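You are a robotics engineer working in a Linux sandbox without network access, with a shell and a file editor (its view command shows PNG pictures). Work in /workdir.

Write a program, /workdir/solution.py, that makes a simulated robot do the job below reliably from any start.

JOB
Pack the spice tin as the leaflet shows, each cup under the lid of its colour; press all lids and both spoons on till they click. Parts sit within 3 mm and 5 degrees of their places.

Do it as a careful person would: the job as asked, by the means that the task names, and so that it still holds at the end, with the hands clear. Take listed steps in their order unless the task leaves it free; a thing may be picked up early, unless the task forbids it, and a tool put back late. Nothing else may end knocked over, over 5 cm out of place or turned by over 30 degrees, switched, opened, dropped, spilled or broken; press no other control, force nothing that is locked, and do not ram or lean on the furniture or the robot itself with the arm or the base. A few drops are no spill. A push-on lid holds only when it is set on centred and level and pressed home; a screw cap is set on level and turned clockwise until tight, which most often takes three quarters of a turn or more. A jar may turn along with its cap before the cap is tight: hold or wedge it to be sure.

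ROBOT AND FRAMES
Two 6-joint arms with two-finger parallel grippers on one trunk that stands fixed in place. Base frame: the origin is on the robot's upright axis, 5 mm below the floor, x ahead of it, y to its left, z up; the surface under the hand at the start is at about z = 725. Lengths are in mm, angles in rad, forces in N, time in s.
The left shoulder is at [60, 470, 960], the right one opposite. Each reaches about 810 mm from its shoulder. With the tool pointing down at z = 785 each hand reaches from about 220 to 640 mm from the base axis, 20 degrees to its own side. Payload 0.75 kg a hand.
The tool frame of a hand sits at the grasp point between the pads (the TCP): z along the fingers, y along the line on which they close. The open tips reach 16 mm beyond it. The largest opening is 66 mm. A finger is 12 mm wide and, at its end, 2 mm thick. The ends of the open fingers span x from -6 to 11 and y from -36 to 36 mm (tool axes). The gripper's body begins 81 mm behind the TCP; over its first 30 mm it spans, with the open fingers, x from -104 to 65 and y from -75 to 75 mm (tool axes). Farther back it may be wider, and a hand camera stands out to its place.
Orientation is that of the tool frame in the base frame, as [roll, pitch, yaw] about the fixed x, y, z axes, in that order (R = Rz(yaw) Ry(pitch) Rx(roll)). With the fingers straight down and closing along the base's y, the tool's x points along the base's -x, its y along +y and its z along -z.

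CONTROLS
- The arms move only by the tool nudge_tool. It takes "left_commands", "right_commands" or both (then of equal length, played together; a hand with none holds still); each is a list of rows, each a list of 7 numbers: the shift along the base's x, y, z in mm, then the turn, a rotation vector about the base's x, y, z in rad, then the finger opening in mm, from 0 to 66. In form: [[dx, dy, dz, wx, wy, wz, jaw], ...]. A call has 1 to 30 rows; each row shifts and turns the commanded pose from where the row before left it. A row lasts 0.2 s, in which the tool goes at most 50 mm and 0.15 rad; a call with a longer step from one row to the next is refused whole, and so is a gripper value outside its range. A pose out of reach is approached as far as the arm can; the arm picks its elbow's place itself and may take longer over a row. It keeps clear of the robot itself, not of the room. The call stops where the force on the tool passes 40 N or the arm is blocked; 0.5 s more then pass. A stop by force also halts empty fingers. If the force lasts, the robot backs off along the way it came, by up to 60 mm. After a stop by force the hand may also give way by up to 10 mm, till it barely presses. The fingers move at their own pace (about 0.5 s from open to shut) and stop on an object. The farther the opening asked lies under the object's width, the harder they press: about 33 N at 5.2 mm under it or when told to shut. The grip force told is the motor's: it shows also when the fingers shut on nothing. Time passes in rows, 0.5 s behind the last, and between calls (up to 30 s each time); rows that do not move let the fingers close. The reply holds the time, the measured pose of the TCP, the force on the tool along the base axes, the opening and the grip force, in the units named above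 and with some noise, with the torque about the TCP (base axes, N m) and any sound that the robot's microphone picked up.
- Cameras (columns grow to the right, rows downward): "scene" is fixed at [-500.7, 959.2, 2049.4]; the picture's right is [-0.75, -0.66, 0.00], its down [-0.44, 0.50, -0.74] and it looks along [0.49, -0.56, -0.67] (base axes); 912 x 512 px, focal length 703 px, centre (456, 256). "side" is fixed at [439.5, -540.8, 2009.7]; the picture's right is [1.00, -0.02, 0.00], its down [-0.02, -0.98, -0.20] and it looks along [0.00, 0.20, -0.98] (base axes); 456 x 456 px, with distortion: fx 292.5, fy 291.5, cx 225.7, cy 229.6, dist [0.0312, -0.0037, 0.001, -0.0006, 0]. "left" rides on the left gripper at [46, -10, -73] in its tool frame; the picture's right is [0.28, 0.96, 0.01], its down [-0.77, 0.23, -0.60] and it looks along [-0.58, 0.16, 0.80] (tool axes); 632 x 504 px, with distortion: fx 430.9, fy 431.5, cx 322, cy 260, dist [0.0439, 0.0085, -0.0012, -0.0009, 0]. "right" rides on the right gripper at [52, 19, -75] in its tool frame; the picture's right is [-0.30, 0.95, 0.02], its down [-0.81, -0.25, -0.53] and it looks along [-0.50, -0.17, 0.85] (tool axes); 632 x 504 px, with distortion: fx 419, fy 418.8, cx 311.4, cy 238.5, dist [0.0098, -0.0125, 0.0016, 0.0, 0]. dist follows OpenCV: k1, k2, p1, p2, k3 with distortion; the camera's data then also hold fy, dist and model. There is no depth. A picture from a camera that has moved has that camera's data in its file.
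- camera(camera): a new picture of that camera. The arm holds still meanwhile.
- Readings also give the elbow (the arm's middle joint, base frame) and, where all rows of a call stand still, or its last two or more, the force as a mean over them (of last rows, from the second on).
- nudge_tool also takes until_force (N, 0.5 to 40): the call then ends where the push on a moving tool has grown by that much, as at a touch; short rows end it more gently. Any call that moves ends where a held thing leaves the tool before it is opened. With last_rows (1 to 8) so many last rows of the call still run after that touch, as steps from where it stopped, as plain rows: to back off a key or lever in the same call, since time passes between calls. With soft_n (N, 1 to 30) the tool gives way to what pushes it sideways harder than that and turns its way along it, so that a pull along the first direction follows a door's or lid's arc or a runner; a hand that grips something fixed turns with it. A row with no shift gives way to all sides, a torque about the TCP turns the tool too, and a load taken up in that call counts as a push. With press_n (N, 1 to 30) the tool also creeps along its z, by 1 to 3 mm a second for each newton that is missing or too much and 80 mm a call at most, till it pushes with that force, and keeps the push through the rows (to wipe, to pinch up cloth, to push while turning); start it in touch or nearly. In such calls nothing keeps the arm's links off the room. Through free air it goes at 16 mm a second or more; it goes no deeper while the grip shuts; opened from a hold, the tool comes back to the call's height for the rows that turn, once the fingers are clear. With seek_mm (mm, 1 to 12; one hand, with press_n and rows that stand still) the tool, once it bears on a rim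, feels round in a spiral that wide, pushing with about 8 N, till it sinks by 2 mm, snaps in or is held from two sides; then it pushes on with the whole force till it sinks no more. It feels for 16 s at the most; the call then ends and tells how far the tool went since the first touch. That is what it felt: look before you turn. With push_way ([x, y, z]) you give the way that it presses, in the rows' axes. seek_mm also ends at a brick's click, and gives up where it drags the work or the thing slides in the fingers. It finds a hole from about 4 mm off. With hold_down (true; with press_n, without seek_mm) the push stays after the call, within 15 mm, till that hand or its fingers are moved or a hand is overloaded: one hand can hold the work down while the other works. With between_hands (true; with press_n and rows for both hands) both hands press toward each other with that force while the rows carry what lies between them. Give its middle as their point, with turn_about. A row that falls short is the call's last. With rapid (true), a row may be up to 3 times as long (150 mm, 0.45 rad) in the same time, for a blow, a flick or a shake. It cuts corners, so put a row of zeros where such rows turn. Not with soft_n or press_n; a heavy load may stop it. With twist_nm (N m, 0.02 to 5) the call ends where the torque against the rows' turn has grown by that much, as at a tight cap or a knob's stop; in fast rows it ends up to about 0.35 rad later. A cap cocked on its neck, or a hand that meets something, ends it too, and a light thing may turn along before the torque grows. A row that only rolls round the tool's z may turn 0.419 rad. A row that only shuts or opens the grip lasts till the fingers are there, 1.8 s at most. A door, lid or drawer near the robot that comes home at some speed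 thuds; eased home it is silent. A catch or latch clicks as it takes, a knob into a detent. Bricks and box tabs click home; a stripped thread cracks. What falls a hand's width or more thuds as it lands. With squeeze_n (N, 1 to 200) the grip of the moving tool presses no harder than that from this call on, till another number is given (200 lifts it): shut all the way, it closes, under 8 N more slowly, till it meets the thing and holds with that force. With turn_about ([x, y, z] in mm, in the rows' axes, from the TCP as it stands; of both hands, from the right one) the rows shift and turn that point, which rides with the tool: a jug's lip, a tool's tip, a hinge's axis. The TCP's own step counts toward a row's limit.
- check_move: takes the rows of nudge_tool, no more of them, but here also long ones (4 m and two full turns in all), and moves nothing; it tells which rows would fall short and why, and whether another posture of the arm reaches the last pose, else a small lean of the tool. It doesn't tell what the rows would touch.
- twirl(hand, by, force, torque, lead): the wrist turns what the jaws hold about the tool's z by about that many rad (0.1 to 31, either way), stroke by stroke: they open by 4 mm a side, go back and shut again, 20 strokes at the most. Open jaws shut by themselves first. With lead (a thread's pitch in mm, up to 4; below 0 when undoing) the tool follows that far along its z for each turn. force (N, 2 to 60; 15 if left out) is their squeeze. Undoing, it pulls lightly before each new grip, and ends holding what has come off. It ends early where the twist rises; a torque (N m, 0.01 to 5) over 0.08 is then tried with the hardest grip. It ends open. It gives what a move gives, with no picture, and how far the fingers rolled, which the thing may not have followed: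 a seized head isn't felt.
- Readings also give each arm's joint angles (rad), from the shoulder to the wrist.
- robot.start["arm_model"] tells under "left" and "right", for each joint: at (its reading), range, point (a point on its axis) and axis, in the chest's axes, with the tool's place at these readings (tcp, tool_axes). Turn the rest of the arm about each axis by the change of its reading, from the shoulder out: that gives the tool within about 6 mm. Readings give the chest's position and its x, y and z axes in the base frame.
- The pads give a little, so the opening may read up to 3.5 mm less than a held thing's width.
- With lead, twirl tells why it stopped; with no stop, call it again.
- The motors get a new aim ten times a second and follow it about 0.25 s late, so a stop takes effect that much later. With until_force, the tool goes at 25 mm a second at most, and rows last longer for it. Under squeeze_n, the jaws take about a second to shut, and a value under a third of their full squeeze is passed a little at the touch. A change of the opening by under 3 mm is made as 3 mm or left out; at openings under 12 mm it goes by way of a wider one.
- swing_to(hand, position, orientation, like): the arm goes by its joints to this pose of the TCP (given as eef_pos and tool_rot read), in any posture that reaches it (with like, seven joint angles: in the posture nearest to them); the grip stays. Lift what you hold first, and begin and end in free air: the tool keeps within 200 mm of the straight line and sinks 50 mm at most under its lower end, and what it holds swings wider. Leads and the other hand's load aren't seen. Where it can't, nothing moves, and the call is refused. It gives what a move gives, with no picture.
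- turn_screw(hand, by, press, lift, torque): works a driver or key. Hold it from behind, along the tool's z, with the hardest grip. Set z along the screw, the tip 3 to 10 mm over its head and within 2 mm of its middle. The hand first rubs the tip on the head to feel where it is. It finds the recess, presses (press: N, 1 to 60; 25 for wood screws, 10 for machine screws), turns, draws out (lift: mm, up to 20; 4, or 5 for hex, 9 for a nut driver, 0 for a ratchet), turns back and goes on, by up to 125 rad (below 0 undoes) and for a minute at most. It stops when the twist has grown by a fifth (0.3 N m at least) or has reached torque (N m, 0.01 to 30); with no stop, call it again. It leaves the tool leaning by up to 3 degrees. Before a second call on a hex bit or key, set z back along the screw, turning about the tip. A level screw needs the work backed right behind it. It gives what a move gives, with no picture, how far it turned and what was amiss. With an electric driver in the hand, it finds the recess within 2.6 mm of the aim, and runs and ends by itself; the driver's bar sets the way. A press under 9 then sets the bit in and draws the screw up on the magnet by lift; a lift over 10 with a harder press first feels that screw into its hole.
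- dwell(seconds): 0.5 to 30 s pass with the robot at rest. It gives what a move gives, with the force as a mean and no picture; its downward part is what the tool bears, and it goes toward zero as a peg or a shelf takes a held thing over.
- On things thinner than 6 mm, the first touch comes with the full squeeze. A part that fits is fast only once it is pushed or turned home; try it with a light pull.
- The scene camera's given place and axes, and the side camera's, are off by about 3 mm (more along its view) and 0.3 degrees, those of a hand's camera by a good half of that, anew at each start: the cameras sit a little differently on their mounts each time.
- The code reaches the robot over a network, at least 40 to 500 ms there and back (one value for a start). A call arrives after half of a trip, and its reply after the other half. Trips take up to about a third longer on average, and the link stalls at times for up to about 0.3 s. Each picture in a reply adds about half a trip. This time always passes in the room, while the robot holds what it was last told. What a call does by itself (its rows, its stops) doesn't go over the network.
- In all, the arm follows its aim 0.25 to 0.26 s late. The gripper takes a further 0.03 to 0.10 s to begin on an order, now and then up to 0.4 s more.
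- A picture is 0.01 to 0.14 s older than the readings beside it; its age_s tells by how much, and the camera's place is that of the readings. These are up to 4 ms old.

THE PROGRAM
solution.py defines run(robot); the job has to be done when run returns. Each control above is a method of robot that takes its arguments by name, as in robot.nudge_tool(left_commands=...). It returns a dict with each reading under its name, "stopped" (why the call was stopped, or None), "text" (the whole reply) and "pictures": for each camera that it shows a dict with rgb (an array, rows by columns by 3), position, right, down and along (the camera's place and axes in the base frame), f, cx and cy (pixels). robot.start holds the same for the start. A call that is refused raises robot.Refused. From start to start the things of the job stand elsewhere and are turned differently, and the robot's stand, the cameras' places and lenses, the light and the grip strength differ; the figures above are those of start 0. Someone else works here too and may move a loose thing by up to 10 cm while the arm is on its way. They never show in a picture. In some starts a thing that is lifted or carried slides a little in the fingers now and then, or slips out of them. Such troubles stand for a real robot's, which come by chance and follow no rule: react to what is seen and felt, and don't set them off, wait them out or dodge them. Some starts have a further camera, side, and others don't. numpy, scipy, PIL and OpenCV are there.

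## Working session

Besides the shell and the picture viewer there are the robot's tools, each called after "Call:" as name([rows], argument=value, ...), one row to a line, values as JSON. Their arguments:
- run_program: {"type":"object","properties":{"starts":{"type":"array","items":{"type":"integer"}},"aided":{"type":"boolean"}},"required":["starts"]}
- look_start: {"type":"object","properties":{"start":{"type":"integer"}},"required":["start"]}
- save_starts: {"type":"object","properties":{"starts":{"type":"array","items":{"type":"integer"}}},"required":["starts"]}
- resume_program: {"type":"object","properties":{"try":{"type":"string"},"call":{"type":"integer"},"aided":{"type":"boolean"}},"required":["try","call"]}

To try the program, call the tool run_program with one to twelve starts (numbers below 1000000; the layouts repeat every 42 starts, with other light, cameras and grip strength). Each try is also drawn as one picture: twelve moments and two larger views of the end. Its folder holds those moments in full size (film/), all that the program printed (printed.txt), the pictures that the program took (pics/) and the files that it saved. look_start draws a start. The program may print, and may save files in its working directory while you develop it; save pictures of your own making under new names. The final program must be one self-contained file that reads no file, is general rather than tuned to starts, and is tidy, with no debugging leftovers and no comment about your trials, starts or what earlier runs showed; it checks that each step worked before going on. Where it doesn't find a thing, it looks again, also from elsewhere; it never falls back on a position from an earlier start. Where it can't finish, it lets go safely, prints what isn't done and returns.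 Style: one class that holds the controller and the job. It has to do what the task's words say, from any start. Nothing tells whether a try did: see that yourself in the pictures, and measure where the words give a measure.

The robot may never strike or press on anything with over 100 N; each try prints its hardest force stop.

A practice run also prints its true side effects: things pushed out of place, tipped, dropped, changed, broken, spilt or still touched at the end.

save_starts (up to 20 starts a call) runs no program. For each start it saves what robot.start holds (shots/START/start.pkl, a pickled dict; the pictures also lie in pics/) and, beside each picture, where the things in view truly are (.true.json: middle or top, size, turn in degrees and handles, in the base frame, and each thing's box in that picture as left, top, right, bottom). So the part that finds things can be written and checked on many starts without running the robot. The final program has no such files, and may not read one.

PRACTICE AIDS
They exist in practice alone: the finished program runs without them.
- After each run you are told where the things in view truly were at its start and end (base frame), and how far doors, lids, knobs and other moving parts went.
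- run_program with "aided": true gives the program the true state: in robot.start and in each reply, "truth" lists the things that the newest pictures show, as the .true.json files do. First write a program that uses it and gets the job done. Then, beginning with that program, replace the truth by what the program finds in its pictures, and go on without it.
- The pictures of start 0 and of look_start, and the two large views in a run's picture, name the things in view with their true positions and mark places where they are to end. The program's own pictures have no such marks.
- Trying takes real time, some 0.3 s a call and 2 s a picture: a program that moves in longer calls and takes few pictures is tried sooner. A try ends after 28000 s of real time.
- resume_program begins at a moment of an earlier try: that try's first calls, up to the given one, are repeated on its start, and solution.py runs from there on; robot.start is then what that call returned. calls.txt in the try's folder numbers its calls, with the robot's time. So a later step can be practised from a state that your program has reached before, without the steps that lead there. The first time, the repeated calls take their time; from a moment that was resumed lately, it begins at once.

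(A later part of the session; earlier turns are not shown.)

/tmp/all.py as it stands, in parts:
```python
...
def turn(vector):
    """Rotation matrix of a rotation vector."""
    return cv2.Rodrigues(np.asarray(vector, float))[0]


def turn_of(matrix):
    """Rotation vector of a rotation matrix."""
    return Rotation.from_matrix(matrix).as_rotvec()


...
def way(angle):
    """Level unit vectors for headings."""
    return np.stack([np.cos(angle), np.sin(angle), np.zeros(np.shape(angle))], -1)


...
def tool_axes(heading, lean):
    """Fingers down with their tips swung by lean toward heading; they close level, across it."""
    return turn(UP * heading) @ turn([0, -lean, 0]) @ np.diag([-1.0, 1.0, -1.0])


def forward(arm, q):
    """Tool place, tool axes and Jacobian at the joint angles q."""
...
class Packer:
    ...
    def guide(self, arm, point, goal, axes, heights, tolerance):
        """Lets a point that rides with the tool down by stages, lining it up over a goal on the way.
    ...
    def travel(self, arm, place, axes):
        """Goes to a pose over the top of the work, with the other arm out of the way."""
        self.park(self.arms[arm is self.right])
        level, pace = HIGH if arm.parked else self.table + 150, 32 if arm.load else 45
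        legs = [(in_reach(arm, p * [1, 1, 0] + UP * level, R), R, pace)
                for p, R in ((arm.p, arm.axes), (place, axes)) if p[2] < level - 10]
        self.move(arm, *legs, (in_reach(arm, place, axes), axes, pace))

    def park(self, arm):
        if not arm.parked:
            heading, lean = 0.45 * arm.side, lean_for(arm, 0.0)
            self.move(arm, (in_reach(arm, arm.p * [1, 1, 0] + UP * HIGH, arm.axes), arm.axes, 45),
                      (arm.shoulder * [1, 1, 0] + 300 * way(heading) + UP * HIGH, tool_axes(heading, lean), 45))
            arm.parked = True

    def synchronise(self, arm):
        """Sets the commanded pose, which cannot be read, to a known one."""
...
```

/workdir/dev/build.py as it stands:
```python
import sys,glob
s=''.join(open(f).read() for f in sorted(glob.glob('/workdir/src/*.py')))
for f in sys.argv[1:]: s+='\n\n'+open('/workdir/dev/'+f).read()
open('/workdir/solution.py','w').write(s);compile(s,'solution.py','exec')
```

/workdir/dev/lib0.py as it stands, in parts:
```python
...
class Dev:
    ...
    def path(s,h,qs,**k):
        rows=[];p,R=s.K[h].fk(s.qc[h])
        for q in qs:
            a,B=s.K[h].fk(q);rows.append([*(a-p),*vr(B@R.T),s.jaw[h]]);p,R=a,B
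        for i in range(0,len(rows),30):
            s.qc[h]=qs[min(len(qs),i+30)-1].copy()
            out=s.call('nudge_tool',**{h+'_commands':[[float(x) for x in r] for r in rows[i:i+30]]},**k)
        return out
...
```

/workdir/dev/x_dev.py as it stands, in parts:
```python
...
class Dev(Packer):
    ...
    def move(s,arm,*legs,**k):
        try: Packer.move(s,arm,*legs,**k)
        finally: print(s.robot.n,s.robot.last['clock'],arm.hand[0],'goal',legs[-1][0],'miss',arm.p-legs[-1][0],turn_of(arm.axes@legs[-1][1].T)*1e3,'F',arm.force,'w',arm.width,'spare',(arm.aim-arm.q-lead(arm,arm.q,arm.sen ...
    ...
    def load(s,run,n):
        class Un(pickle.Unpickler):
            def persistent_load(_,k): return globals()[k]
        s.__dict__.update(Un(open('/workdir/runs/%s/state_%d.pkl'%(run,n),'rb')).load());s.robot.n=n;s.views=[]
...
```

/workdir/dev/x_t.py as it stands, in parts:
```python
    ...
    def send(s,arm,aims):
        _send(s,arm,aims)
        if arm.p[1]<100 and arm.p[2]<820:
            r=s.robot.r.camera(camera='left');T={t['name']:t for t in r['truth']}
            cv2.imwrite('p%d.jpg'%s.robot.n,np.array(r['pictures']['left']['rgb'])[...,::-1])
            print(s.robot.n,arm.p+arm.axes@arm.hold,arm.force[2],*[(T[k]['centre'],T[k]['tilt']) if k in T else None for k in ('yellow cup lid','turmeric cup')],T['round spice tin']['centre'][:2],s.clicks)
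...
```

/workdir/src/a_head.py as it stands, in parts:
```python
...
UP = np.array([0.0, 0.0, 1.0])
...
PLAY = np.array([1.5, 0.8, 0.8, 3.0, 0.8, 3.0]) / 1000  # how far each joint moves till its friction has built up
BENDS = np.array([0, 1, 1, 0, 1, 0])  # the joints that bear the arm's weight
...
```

```bash
cd /workdir && python -c "
import pickle,numpy as np
np.set_printoptions(precision=1,suppress=True,linewidth=200)
L=pickle.load(open('runs/043_start19/log.pkl','rb'))
for h,r,var,E,t in L:
    if var in (('t',.35,.25,.6),('g',0,0,0),('m',.35,0,0)) : print(h[0],r,var[0],'rad',E[:,0],'tan',E[:,1],'z',E[:,2])
"
```

```text
r 430 g rad [ 1.1  0.7 -0.2 -0.1 -0.4 -0.5  0.1] tan [ 0.9  0.1  0.   0.   0.3 -0.1  0. ] z [ 1.   0.5  0.7  0.3 -0.7 -0.6  0.3]
r 430 m rad [ 0.5 -0.4 -0.5 -1.  -0.4 -0.9  4.2] tan [-0.3 -0.3 -0.6 -0.4 -0.4 -0.4 -0.1] z [ 0.3  0.5 -0.8  0.  -1.1 -0.6  2.7]
r 430 t rad [-1.7 -1.1 -0.5 -0.4 -0.5 -0.1  4.4] tan [ 0.3  0.6  0.3  0.2 -0.1 -0.2 -0.1] z [-2.3 -1.4 -1.9 -1.6 -2.3 -2.6  0.8]
r 530 g rad [ 0.6 -0.3  0.3 -0.1 -0.1  0.2 -0.4] tan [1.8 0.9 1.  1.  1.1 1.2 1.3] z [ 0.5 -0.2  0.1 -0.4 -0.9  0.5  0.1]
r 530 m rad [-1.3 -0.2 -0.5 -0.4  0.2 -0.2  3.5] tan [1.  0.9 0.7 0.9 0.9 0.8 1.3] z [-0.9 -0.8 -0.  -0.  -0.2 -0.7  4.5]
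r 530 t rad [-1.5 -3.2 -2.1 -1.4  0.4 -0.2  2.6] tan [ 0.4 -0.2 -0.3 -0.2 -0.2 -0.2  0.3] z [-1.7 -3.3 -4.6 -4.6 -4.4 -4.8 -0.7]
r 590 g rad [ 1.2  0.1 -0.5  0.3 -0.4 -0.4  1.1] tan [-1.2 -1.4 -1.1 -0.7 -0.9 -0.8 -1.2] z [ 1.4 -0.4 -0.5  0.4 -0.9 -0.   1.4]
r 590 m rad [-1.3 -0.1 -1.  -0.2 -0.5 -0.7  3.6] tan [0.2 0.3 0.1 0.1 0.1 0.1 0.1] z [-1.2 -1.2 -0.2 -0.1 -0.5 -0.7  4.3]
r 590 t rad [-2.7 -0.8 -0.2 -0.5 -0.2  0.1  3.4] tan [-1.7 -0.4  0.4  0.9  1.5  1.9  1.2] z [-3.8 -4.1 -3.1 -3.8 -4.2 -3.9  0.4]
r 640 g rad [-0.1 -0.4  0.1 -0.5  0.6 -1.   0.1] tan [0.5 0.7 0.9 1.3 1.6 1.4 0.8] z [-1.2 -1.3  0.  -1.6  0.8 -2.7  1.4]
r 640 m rad [-0.3  0.8  0.3 -1.5 -1.5  0.8  2.9] tan [0.7 1.1 1.3 1.4 0.3 0.8 1.6] z [ 0.2  1.4  1.2 -1.4 -1.6 -0.4  3.6]
r 640 t rad [-0.3 -1.2  2.5  0.3 -0.1  1.5  2.7] tan [ 1.4  1.4  0.2  0.2  0.4 -0.5 -0.5] z [ 1.1  3.6 17.  13.3 16.4 24.9 30.8]
r 680 g rad [ 0.4 -0.3 -1.1 -1.1 -0.4  1.8 -0. ] tan [-1.7 -0.9 -1.2 -1.2 -1.2 -1.1 -1. ] z [ 2.3  0.6 -5.1 -2.1 -0.3  0.3 -4.8]
r 680 m rad [ 1.8  0.2 -1.9  0.3 -0.  -1.1  0.1] tan [0.3 0.3 0.4 0.3 0.4 0.4 0.4] z [ 3.8  0.2 -3.1 -1.4 -0.8 -1.4  2.5]
r 680 t rad [-0.4 -0.2  0.8 -0.1 -0.7 -0.6  1.9] tan [0.1 0.3 0.3 0.1 0.3 0.4 0.1] z [-1.3 -1.1 -1.9 -1.1 -1.  -1.9  2.7]
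l 430 g rad [ 1.8  1.1 -0.2 -0.1 -0.6 -0.6  0.4] tan [-0.6 -0.7 -0.6 -0.5 -0.5 -0.6 -0.5] z [ 1.4  1.7  1.1  0.1 -0.2 -0.4  0.1]
l 430 m rad [-2.8 -0.1 -0.9 -0.6 -0.3  0.   5.5] tan [-0.3 -0.2 -0.1 -0.1 -0.1 -0.  -0.2] z [-1.6  0.  -0.4 -0.3  0.2 -0.3  4. ]
l 430 t rad [-4.2 -3.2 -1.6  0.2 -0.1 -0.3  5.6] tan [-0.1  0.6  0.9 -0.3  0.1  0.2  0. ] z [-2.5 -3.5 -3.3 -3.3 -3.2 -2.9  0.7]
l 530 g rad [-1.4 -1.   0.   1.1  1.5  0.3  0.8] tan [-0.5 -0.3 -0.2 -0.   0.   0.  -0.1] z [-1.2 -0.4 -0.7  0.7  1.8 -0.2  0.8]
l 530 m rad [-2.6  0.5 -0.3 -0.3 -0.4 -0.2  4.5] tan [ 0.2  0.3  0.3  0.3  0.3  0.1 -0.6] z [-1.4 -0.7 -0.2 -0.5 -0.3 -0.4  4.5]
l 530 t rad [-2.1 -1.2  0.2 -0.4 -0.  -0.7  4.5] tan [-1.  -0.3  0.3  1.1  1.4  0.5  0.1] z [-1.7 -1.5 -1.3 -1.4 -1.7 -1.8  3.3]
l 590 g rad [ 1.2  0.5  0.7  0.4 -0.6 -0.2  1.2] tan [0.6 0.7 0.8 1.  0.8 0.9 0.5] z [ 1.3  0.6  0.6 -0.1 -0.2 -0.4  1.8]
l 590 m rad [-2.9 -0.8 -0.6 -0.7  2.6  0.3  2.6] tan [-0.7  0.2 -0.3 -0.3  0.3 -0.4 -0.2] z [-2.8 -1.7 -0.8 -0.4  1.7  1.4  4. ]
l 590 t rad [-2.7  0.1 -0.5 -1.3 -0.8 -0.5  3.5] tan [0.5 0.  0.9 0.3 0.2 0.2 0.1] z [-3.5 -3.6 -4.  -4.4 -4.3 -4.  -0.4]
l 640 g rad [ 1.5 -0.2 -0.2 -0.7 -1.1 -1.1  1.3] tan [ 0.2  0.2  0.2  0.4  0.3  0.3 -0.2] z [ 8.6 -4.5 -1.5 -0.7 -3.1 -0.1  4.2]
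l 640 m rad [-2.5 -0.5 -0.1 -0.4 -1.1 -0.5  3.2] tan [-0.6 -0.6 -1.3 -0.6 -1.1 -0.4 -1.2] z [-3.9 -2.2 -1.3  0.2 -0.1 -1.4  5.3]
l 640 t rad [-0.8 -0.6 -0.7 -0.2  1.  -0.6  3. ] tan [ 0.3  0.6  0.9  0.3 -0.7 -0.  -1.4] z [-1.2 -1.9 -2.  -1.7 -2.6 -2.   3.1]
l 680 g rad [ 1.9 -0.8 -0.8 -1.5 -1.5 -0.9 -0.3] tan [-0.3  0.   0.  -0.  -0.  -0.   0.2] z [11.2 -5.  -2.  -3.7 -0.7 -4.5 -2.4]
l 680 m rad [-0.8  0.1 -0.6 -0.7 -0.6  0.9  3.5] tan [0.1 0.2 0.1 0.2 0.4 0.3 0.1] z [-2.6 -1.3  0.2 -0.4 -0.6  0.   6.6]
l 680 t rad [-4.5 -0.4 -0.1  0.5 -0.2 -1.4  1.2] tan [ 0.7  0.3 -0.3 -0.3 -0.7  0.1 -0.4] z [-5.1 -4.5 -4.2 -4.3 -5.4 -5.4 -1. ]
```

```bash
cd /workdir && cat > dev/x_str.py <<'E'
import pickle
V=dict(v='A')
def lead(arm, q, sense):
    lever = np.abs(forward(arm, q)[2][2]) / 500
    k=V['v'] in 'DE'
    friction = np.array([0.0015+k*.001, 0.004 + 0.015 * lever[1], 0.004, 0.001+k*.001, 0.003, 0.0015])
    return sense * friction - lever * [0, 0.024, 0.011, 0, 0, 0]
class Q(Packer):
    def follow(self, arm, path, rest=1):
        v=V['v'];aims, q, gain = [], arm.q, arm.doubt / (1 + arm.doubt)
        spare = (BENDS if v=='A' else 1) * (arm.spare + (gain if v!='F' else np.where(BENDS,gain,0.6)) * (arm.aim - q - lead(arm, q, arm.sense) - arm.spare))
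        arm.sense, arm.doubt = (1 if v in 'CE' else BENDS) * arm.sense, gain + 0.1 + np.abs(path[-1] - q)[:3].max() / 0.06
        for goal in path:
            arm.sense = np.clip(arm.sense + (goal - q) / PLAY, -1, 1)
            arm.spare = spare * np.exp(-np.abs(goal - arm.q) / np.where(BENDS,0.25,0.05))
            aims.append(goal + lead(arm, goal, arm.sense) + arm.spare)
            q = goal
        self.send(arm, aims + aims[-1:] * rest)
def run(robot):
    P=Q(robot);log=[];rng=np.random.default_rng(int(robot.start['left_eef_pos'][0]*10));P.table=720.
    for a in P.arms: P.park(a);P.synchronise(a)
    for a in P.arms:
        for r,lean,sw in ((430,0,1.),(500,0,0.),(540,0.1,-1.),(590,.3,.4),(620,.4,-.8),(660,.5,0)):
          for v in 'ABCDEF':
            V['v']=v
            h=a.side*rng.uniform(.8,.95);p=a.shoulder*[1,1,0]+r*way(h)+UP*830;R=tool_axes(h+sw*a.side,lean)
            try:
                P.travel(a,a.shoulder*[1,1,0]+rng.uniform(350,500)*way(h*.4)+UP*880,tool_axes(h+rng.uniform(-1,1),lean));P.synchronise(a)
                P.move(a,(p+UP*40-60*way(h+rng.uniform(-1.5,1.5)),R,30))
                P.move(a,(p+UP*30+np.r_[rng.normal(size=2)*2,0],R,15));E=[]
                for H in (12,9,6.5,4,2):
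                    E.append(turn(-UP*h)@(P.guide(a,np.zeros(3),p,R,[H],.5)-UP*H))
                E.append(turn(-UP*h)@(P.guide(a,np.zeros(3),p,R,[-4],2.)+UP*4))
                log.append((a.hand,r,v,np.array(E),turn_of(a.axes@R.T)))
            except Trouble as t: print(r,v,str(t)[:60]);P.synchronise(a)
        P.park(a)
    pickle.dump(log,open('log.pkl','wb'))
E
python dev/build.py x_str.py
```

```text
(no output)
```

Call:
run_program(starts=[19,11,24], aided=true)

```text
start 19: the program ran to its end; ended at 1288 s after 722 calls; force stops 0; side effects: none; picture: runs/044_start19/film.png
truly, at the start (base frame, mm): round spice tin middle [481.0, -20.0, 743.0], turned -82.0 degrees; salt cup middle [635.0, -303.0, 736.0], turned -81.0 degrees; turmeric cup middle [572.0, -261.0, 736.0], turned 98.0 degrees; mustard cup middle [554.0, -346.0, 736.0], turned -146.0 degrees; chilli cup middle [507.0, -222.0, 736.0], turned 176.0 degrees; cardamom cup middle [621.0, -213.0, 736.0], turned -174.0 degrees; masala cup middle [576.0, -160.0, 736.0], turned -49.0 degrees; cumin cup middle [505.0, -292.0, 736.0], turned -43.0 degrees; white cup lid middle [407.0, 360.0, 727.0], turned 1.0 degrees; yellow cup lid middle [354.0, 410.0, 727.0], turned -76.0 degrees; black cup lid middle [506.0, 438.0, 727.0], turned -31.0 degrees; red cup lid middle [375.0, 480.0, 727.0], turned 7.0 degrees; green cup lid middle [456.0, 493.0, 727.0], turned -130.0 degrees; orange cup lid middle [475.0, 364.0, 727.0], turned 13.0 degrees; brown cup lid middle [427.0, 421.0, 727.0], turned -179.0 degrees; glass tin lid middle [488.0, 204.0, 736.0], turned -161.0 degrees
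truly, at the end (base frame, mm): round spice tin middle [481.0, -20.0, 743.0], turned -82.0 degrees; salt cup middle [635.0, -303.0, 736.0], turned -81.0 degrees; turmeric cup middle [572.0, -261.0, 736.0], turned 98.0 degrees; mustard cup middle [554.0, -346.0, 736.0], turned -146.0 degrees; chilli cup middle [507.0, -222.0, 736.0], turned 176.0 degrees; cardamom cup middle [621.0, -213.0, 736.0], turned -174.0 degrees; masala cup middle [576.0, -160.0, 736.0], turned -49.0 degrees; cumin cup middle [505.0, -292.0, 736.0], turned -43.0 degrees; white cup lid middle [407.0, 360.0, 727.0], turned 1.0 degrees; yellow cup lid middle [354.0, 410.0, 727.0], turned -76.0 degrees; black cup lid middle [506.0, 438.0, 727.0], turned -31.0 degrees; red cup lid middle [375.0, 480.0, 727.0], turned 7.0 degrees; green cup lid middle [456.0, 493.0, 727.0], turned -130.0 degrees; orange cup lid middle [475.0, 364.0, 727.0], turned 13.0 degrees; brown cup lid middle [427.0, 421.0, 727.0], turned -179.0 degrees; glass tin lid middle [488.0, 204.0, 736.0], turned -161.0 degrees

start 11: the program ran to its end; ended at 1499 s after 719 calls; force stops 0; side effects: none; picture: runs/044_start11/film.png
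truly, at the start (base frame, mm): round spice tin middle [294.0, -59.0, 755.0], turned 109.0 degrees; salt cup middle [499.0, -338.0, 747.0], turned 110.0 degrees; turmeric cup middle [341.0, -355.0, 747.0], turned -119.0 degrees; mustard cup middle [392.0, -217.0, 747.0], turned -127.0 degrees; chilli cup middle [339.0, -277.0, 747.0], turned -56.0 degrees; cardamom cup middle [426.0, -285.0, 747.0], turned 114.0 degrees; masala cup middle [477.0, -240.0, 747.0], turned 60.0 degrees; cumin cup middle [437.0, -370.0, 747.0], turned -138.0 degrees; white cup lid middle [292.0, 386.0, 739.0], turned 35.0 degrees; yellow cup lid middle [364.0, 394.0, 739.0], turned 96.0 degrees; black cup lid middle [333.0, 335.0, 739.0], turned -75.0 degrees; red cup lid middle [211.0, 378.0, 739.0], turned -145.0 degrees; green cup lid middle [242.0, 442.0, 739.0], turned -129.0 degrees; orange cup lid middle [315.0, 454.0, 739.0], turned 119.0 degrees; brown cup lid middle [272.0, 312.0, 739.0], turned 148.0 degrees; glass tin lid middle [340.0, 163.0, 747.0], turned -146.0 degrees
truly, at the end (base frame, mm): round spice tin middle [294.0, -59.0, 755.0], turned 109.0 degrees; salt cup middle [499.0, -338.0, 747.0], turned 110.0 degrees; turmeric cup middle [341.0, -355.0, 747.0], turned -119.0 degrees; mustard cup middle [392.0, -217.0, 747.0], turned -127.0 degrees; chilli cup middle [339.0, -277.0, 747.0], turned -56.0 degrees; cardamom cup middle [426.0, -285.0, 747.0], turned 114.0 degrees; masala cup middle [477.0, -240.0, 747.0], turned 60.0 degrees; cumin cup middle [437.0, -370.0, 747.0], turned -138.0 degrees; white cup lid middle [292.0, 386.0, 739.0], turned 35.0 degrees; yellow cup lid middle [364.0, 394.0, 739.0], turned 96.0 degrees; black cup lid middle [333.0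, 335.0, 739.0], turned -75.0 degrees; red cup lid middle [211.0, 378.0, 739.0], turned -145.0 degrees; green cup lid middle [242.0, 442.0, 739.0], turned -129.0 degrees; orange cup lid middle [315.0, 454.0, 739.0], turned 119.0 degrees; brown cup lid middle [272.0, 312.0, 739.0], turned 148.0 degrees; glass tin lid middle [340.0, 163.0, 747.0], turned -146.0 degrees

start 24: the program ran to its end; ended at 1314 s after 712 calls; force stops 0; side effects: none; picture: runs/044_start24/film.png
truly, at the start (base frame, mm): round spice tin middle [583.0, -83.0, 747.0], turned -75.0 degrees; salt cup middle [439.0, -353.0, 740.0], turned 172.0 degrees; turmeric cup middle [477.0, -247.0, 740.0], turned 134.0 degrees; mustard cup middle [545.0, -232.0, 740.0], turned -101.0 degrees; chilli cup middle [515.0, -384.0, 740.0], turned -73.0 degrees; cardamom cup middle [585.0, -347.0, 740.0], turned 23.0 degrees; masala cup middle [619.0, -257.0, 740.0], turned -109.0 degrees; cumin cup middle [514.0, -320.0, 740.0], turned -3.0 degrees; white cup lid middle [642.0, 414.0, 732.0], turned -99.0 degrees; yellow cup lid middle [535.0, 369.0, 732.0], turned 144.0 degrees; black cup lid middle [628.0, 285.0, 732.0], turned -96.0 degrees; red cup lid middle [597.0, 342.0, 732.0], turned 59.0 degrees; green cup lid middle [580.0, 420.0, 732.0], turned 62.0 degrees; orange cup lid middle [554.0, 290.0, 732.0], turned -90.0 degrees; brown cup lid middle [672.0, 354.0, 732.0], turned -100.0 degrees; glass tin lid middle [585.0, 159.0, 740.0], turned 50.0 degrees
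truly, at the end (base frame, mm): round spice tin middle [583.0, -83.0, 747.0], turned -75.0 degrees; salt cup middle [439.0, -353.0, 740.0], turned 172.0 degrees; turmeric cup middle [477.0, -247.0, 740.0], turned 134.0 degrees; mustard cup middle [545.0, -232.0, 740.0], turned -101.0 degrees; chilli cup middle [515.0, -384.0, 740.0], turned -73.0 degrees; cardamom cup middle [585.0, -347.0, 740.0], turned 23.0 degrees; masala cup middle [619.0, -257.0, 740.0], turned -109.0 degrees; cumin cup middle [514.0, -320.0, 740.0], turned -3.0 degrees; white cup lid middle [642.0, 414.0, 732.0], turned -99.0 degrees; yellow cup lid middle [535.0, 369.0, 732.0], turned 144.0 degrees; black cup lid middle [628.0, 285.0, 732.0], turned -96.0 degrees; red cup lid middle [597.0, 342.0, 732.0], turned 59.0 degrees; green cup lid middle [580.0, 420.0, 732.0], turned 62.0 degrees; orange cup lid middle [554.0, 290.0, 732.0], turned -90.0 degrees; brown cup lid middle [672.0, 354.0, 732.0], turned -100.0 degrees; glass tin lid middle [585.0, 159.0, 740.0], turned 50.0 degrees
```

```bash
cd /workdir && python -c "
import pickle,numpy as np,glob
np.set_printoptions(precision=2,suppress=True,linewidth=200)
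L=sum([pickle.load(open(f,'rb')) for f in glob.glob('runs/044_*/log.pkl')],[])
for v in 'ABCDEF':
    E=np.array([l[3] for l in L if l[2]==v]);R=np.sqrt((E**2).mean(0))
    print(v,len(E),'rad',R[:,0],'tan',R[:,1],'z',R[:,2],'rot',np.sqrt((np.array([l[4] for l in L if l[2]==v])**2).mean(0))*1e3)
for r in (430,500,540,590,620,660):
    E=np.array([l[3] for l in L if l[1]==r and l[2]!='A']);R=np.sqrt((E**2).mean(0))
    print(r,len(E),'rad',R[:,0],E[:,:,0].mean(0),'tan',R[-2:,1],'z',R[:,2])
"
```

```text
A 36 rad [1.56 1.13 0.69 0.78 0.74 0.98] tan [0.79 0.69 0.7  0.6  0.57 0.6 ] z [1.87 1.27 0.82 1.45 1.15 1.11] rot [5.16 4.91 3.55]
B 36 rad [1.49 1.16 0.93 0.7  0.7  0.89] tan [0.79 0.53 0.39 0.43 0.38 0.42] z [1.89 1.35 1.5  0.88 1.13 1.44] rot [4.63 3.61 3.14]
C 36 rad [1.64 1.02 0.86 0.75 0.97 0.92] tan [0.87 0.57 0.46 0.46 0.45 0.41] z [1.77 1.37 1.46 1.31 1.38 1.54] rot [5.39 5.66 3.26]
D 36 rad [1.38 1.25 0.87 0.67 0.78 1.  ] tan [0.55 0.4  0.38 0.37 0.27 0.3 ] z [1.78 1.8  1.58 0.77 1.09 1.42] rot [6.07 5.6  3.08]
E 36 rad [1.61 1.05 0.79 0.58 0.61 0.81] tan [0.61 0.45 0.49 0.4  0.39 0.48] z [1.96 1.1  1.09 1.1  1.03 1.16] rot [4.94 4.37 3.39]
F 36 rad [1.48 1.01 0.91 0.84 0.83 0.87] tan [0.64 0.46 0.51 0.38 0.5  0.52] z [1.9  1.43 1.2  1.18 1.03 1.43] rot [6.28 5.53 2.74]
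430 30 rad [1.87 1.16 0.77 0.53 0.53 0.84] [1.67 1.   0.59 0.29 0.19 0.41] tan [0.38 0.39] z [1.77 1.03 0.7  0.65 0.47 0.81]
500 30 rad [1.67 1.23 0.97 0.57 0.64 0.83] [1.34 1.07 0.58 0.14 0.1  0.06] tan [0.37 0.4 ] z [1.75 1.1  1.14 0.64 0.66 0.91]
540 30 rad [1.69 0.82 0.8  0.8  0.73 0.8 ] [ 1.3   0.5   0.42  0.14 -0.05  0.14] tan [0.32 0.34] z [1.85 0.97 0.89 0.9  1.03 1.54]
590 30 rad [1.4  1.25 0.9  0.82 0.84 0.99] [ 1.09  0.95  0.28 -0.04 -0.16  0.06] tan [0.45 0.52] z [1.95 1.7  1.35 1.37 1.3  1.42]
620 30 rad [1.1  1.04 0.86 0.76 0.89 0.95] [ 0.79  0.66  0.3  -0.01 -0.29  0.19] tan [0.47 0.5 ] z [1.62 1.72 1.92 1.43 1.58 1.68]
660 30 rad [1.27 1.06 0.94 0.74 0.98 0.98] [0.96 0.83 0.47 0.09 0.04 0.14] tan [0.44 0.42] z [2.17 1.78 1.82 1.12 1.37 1.76]
```

```bash
cd /workdir && cat dev/x_t.py | head -30; cat runs/042_start24/printed.txt | head -20; awk '$1>=890 && $1<=935' runs/041_start11/trace.txt | grep -v goal | sed 's/  */ /g' | cut -c1-110 | head -50; grep -n "snap" runs/041_start11/trace.txt | grep PRESS | sed 's/  */ /g'
```

```text
def run(robot):
    P=resume(robot,'041_start24',410)
    def send(s,arm,aims):
        _send(s,arm,aims)
        if arm.p[1]<100 and arm.p[2]<820:
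            r=s.robot.r.camera(camera='left');T={t['name']:t for t in r['truth']}
            cv2.imwrite('p%d.jpg'%s.robot.n,np.array(r['pictures']['left']['rgb'])[...,::-1])
            print(s.robot.n,arm.p+arm.axes@arm.hold,arm.force[2],*[(T[k]['centre'],T[k]['tilt']) if k in T else None for k in ('yellow cup lid','turmeric cup')],T['round spice tin']['centre'][:2],s.clicks)
    Dev.send=send
    P.transfer(P.lids[1])
424 [423.7 -58.4 786.7] 1.7 ([426.0, -57.0, 797.0], 1) ([424.0, -58.0, 740.0], 0) [460.0, -22.0] 1
425 [424.8 -59.5 771.3] 5.3 ([427.0, -58.0, 781.0], 1) ([424.0, -58.0, 740.0], 0) [460.0, -22.0] 1
426 [421.9 -61.1 762.7] 4.4 ([425.0, -59.0, 773.0], 1) ([424.0, -58.0, 740.0], 0) [460.0, -22.0] 1
427 [421.  -60.2 761. ] -6.2 ([423.0, -58.0, 771.0], 1) ([424.0, -58.0, 740.0], 0) [460.0, -22.0] 1
428 [420.6 -59.5 757.4] 4.4 ([423.0, -58.0, 768.0], 1) ([424.0, -58.0, 740.0], 0) [460.0, -22.0] 1
429 [420.4 -59.  767.2] 4.3 ([423.0, -57.0, 777.0], 1) ([424.0, -58.0, 740.0], 0) [460.0, -22.0] 1
430 [421.  -60.2 763.7] 3.4 ([424.0, -58.0, 774.0], 1) ([424.0, -58.0, 740.0], 0) [460.0, -22.0] 1
431 [422.4 -62.1 761.9] 2.2 ([425.0, -60.0, 772.0], 1) ([424.0, -58.0, 740.0], 0) [460.0, -22.0] 1
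432 [422.2 -61.5 761.1] -6.2 ([425.0, -60.0, 771.0], 1) ([424.0, -58.0, 740.0], 0) [460.0, -22.0] 1
433 [421.9 -60.5 757.7] -5.1 ([425.0, -59.0, 768.0], 1) ([424.0, -58.0, 740.0], 0) [460.0, -22.0] 1
434 [421.9 -60.3 753.1] 4.3 ([424.0, -58.0, 762.0], 1) ([425.0, -58.0, 740.0], 0) [460.0, -22.0] 1
435 [421.6 -60.  752.2] 5.7 ([424.0, -58.0, 762.0], 1) ([425.0, -58.0, 740.0], 0) [460.0, -22.0] 1
436 [421.5 -59.9 752. ] 8.6 ([424.0, -58.0, 762.0], 0) ([425.0, -58.0, 740.0], 0) [460.0, -22.0] 1
437 [421.4 -59.9 751.8] 11.4 ([424.0, -58.0, 762.0], 0) ([424.0, -58.0, 740.0], 0) [460.0, -22.0] 1
438 [421.2 -59.7 751.7] 13.2 ([424.0, -58.0, 762.0], 0) ([424.0, -58.0, 740.0], 0) [460.0, -22.0] 1
439 [421.2 -59.7 751.7] 15.9 ([424.0, -58.0, 762.0], 0) ([424.0, -58.0, 740.0], 0) [460.0, -22.0] 1
440 [421.2 -59.7 751.4] 19.3 ([424.0, -58.0, 762.0], 0) ([424.0, -58.0, 740.0], 0) [459.0, -22.0] 1
441 [421.2 -59.7 751.3] 20.9 ([424.0, -58.0, 762.0], 0) ([424.0, -58.0, 740.0], 0) [459.0, -22.0] 1
442 [421.4 -59.5 750.3] 23.7 ([424.0, -58.0, 761.0], 0) ([424.0, -58.0, 740.0], 0) [459.0, -22.0] 2
443 [421.5 -59.7 750.5] 4.9 ([424.0, -58.0, 761.0], 0) ([424.0, -58.0, 740.0], 0) [459.0, -22.0] 2
 891 GUIDE [ 1.2 2.1 12.8] to [12.] calls 1
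 893 GUIDE [0.8 2.1 1.2] to [-1] calls 2
 895 TRANSFER first spoon
 903 GUIDE [0.3 0.2 0.4] to [0] calls 4
 906 HOLD first spoon w 7.0 [ 0.2 -0. -1. ] [15.1 5.8 -4.1]
 908 HOLD first spoon w 7.0 [ 0.1 -0.2 -0.1] [1.7 2.6 2.6]
 908 SEE [298.7 -55.9 725.1] head 182.0 ti gl [1.2 1. 0.3 0.9 0.7 0.2 0.4]
 910 GUIDE [ 1.3 0.3 17.9] to [16.7] calls 1
 914 GUIDE [0.8 0.2 1.8] to [2] calls 4
 917 GUIDE [-0.5 1.4 2.4] to [2] calls 2
 922 GUIDE [0. 0.7 0.9] to [2] calls 4
 923 GUIDE [-0.3 0.1 2.6] to [1.] calls 1
 923 PRESS0 [-0.3 0.1 2.6] F [ 6.4 -0. 5.5]
 924 PRESS [-0.2 0.1 2.5] F [ 3.7 -0. 10.4] 7.0 None
 925 PRESS [-0.1 0. 1.9] F [ 3.2 0.4 10.2] 7.0 None
 926 PRESS [-0.1 0.4 1.2] F [12.5 -0. 14.3] 7.0 None
 927 PRESS [-0.1 0.5 1.2] F [-15.6 -1.4 14.2] 7.0 None
 928 PRESS [-0.1 0.5 1.2] F [-16.7 -0.7 16.3] 7.0 None
 929 PRESS [-0. 0.5 1.2] F [-16.2 -1. 18.3] 7.0 None
 930 PRESS [0. 0.6 0.6] F [-16.7 0.2 20.6] 7.0 None
 931 PRESS [-0. 0.8 0.2] F [-4.9 -0.4 23.7] 7.0 None
 932 PRESS [-0.4 1.1 -0.8] F [-5.7 -1. 24.8] 7.0 None
 933 PRESS [-0.1 1.7 -3.3] F [-19. -0. 25.9] 7.0 None
 934 PRESS [-0.2 1.9 -4.2] F [-6.3 0.4 28.1] 7.0 None
 935 PRESS [-0.3 2. -4.3] F [-19.6 1.1 31.6] 7.0 None
250: 302 PRESS [-0.3 -0.2 -0.3] F [ 6.8 0.2 15.2] 12.1 snap
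283: 335 PRESS [ 0.8 -1.2 -0.5] F [20.6 0.2 11.8] 12.1 snap
322: 373 PRESS [ 0.9 -0.6 0.2] F [ 5.1 -0.3 11.7] 12.1 snap
358: 408 PRESS [-0.2 -0.1 -0.6] F [11.2 -0.5 12. ] 12.1 snap
384: 436 PRESS [ 0.3 0.6 -0.6] F [-22.4 2.3 14.7] 12.1 snap
428: 480 PRESS [-1.3 2.8 -6.2] F [-22.2 -1.3 24.7] 12.1 snap
459: 510 PRESS [ 0.2 0.6 -0.4] F [-3.1 -0.1 17.8] 12.1 snap
530: 601 PRESS [ 0.3 -0.1 -0.7] F [11.4 0.1 19.9] 23.8 snap
581: 651 PRESS [ 0.1 -0.4 -0.5] F [21.8 -0.8 17.4] 7.0 snap
```

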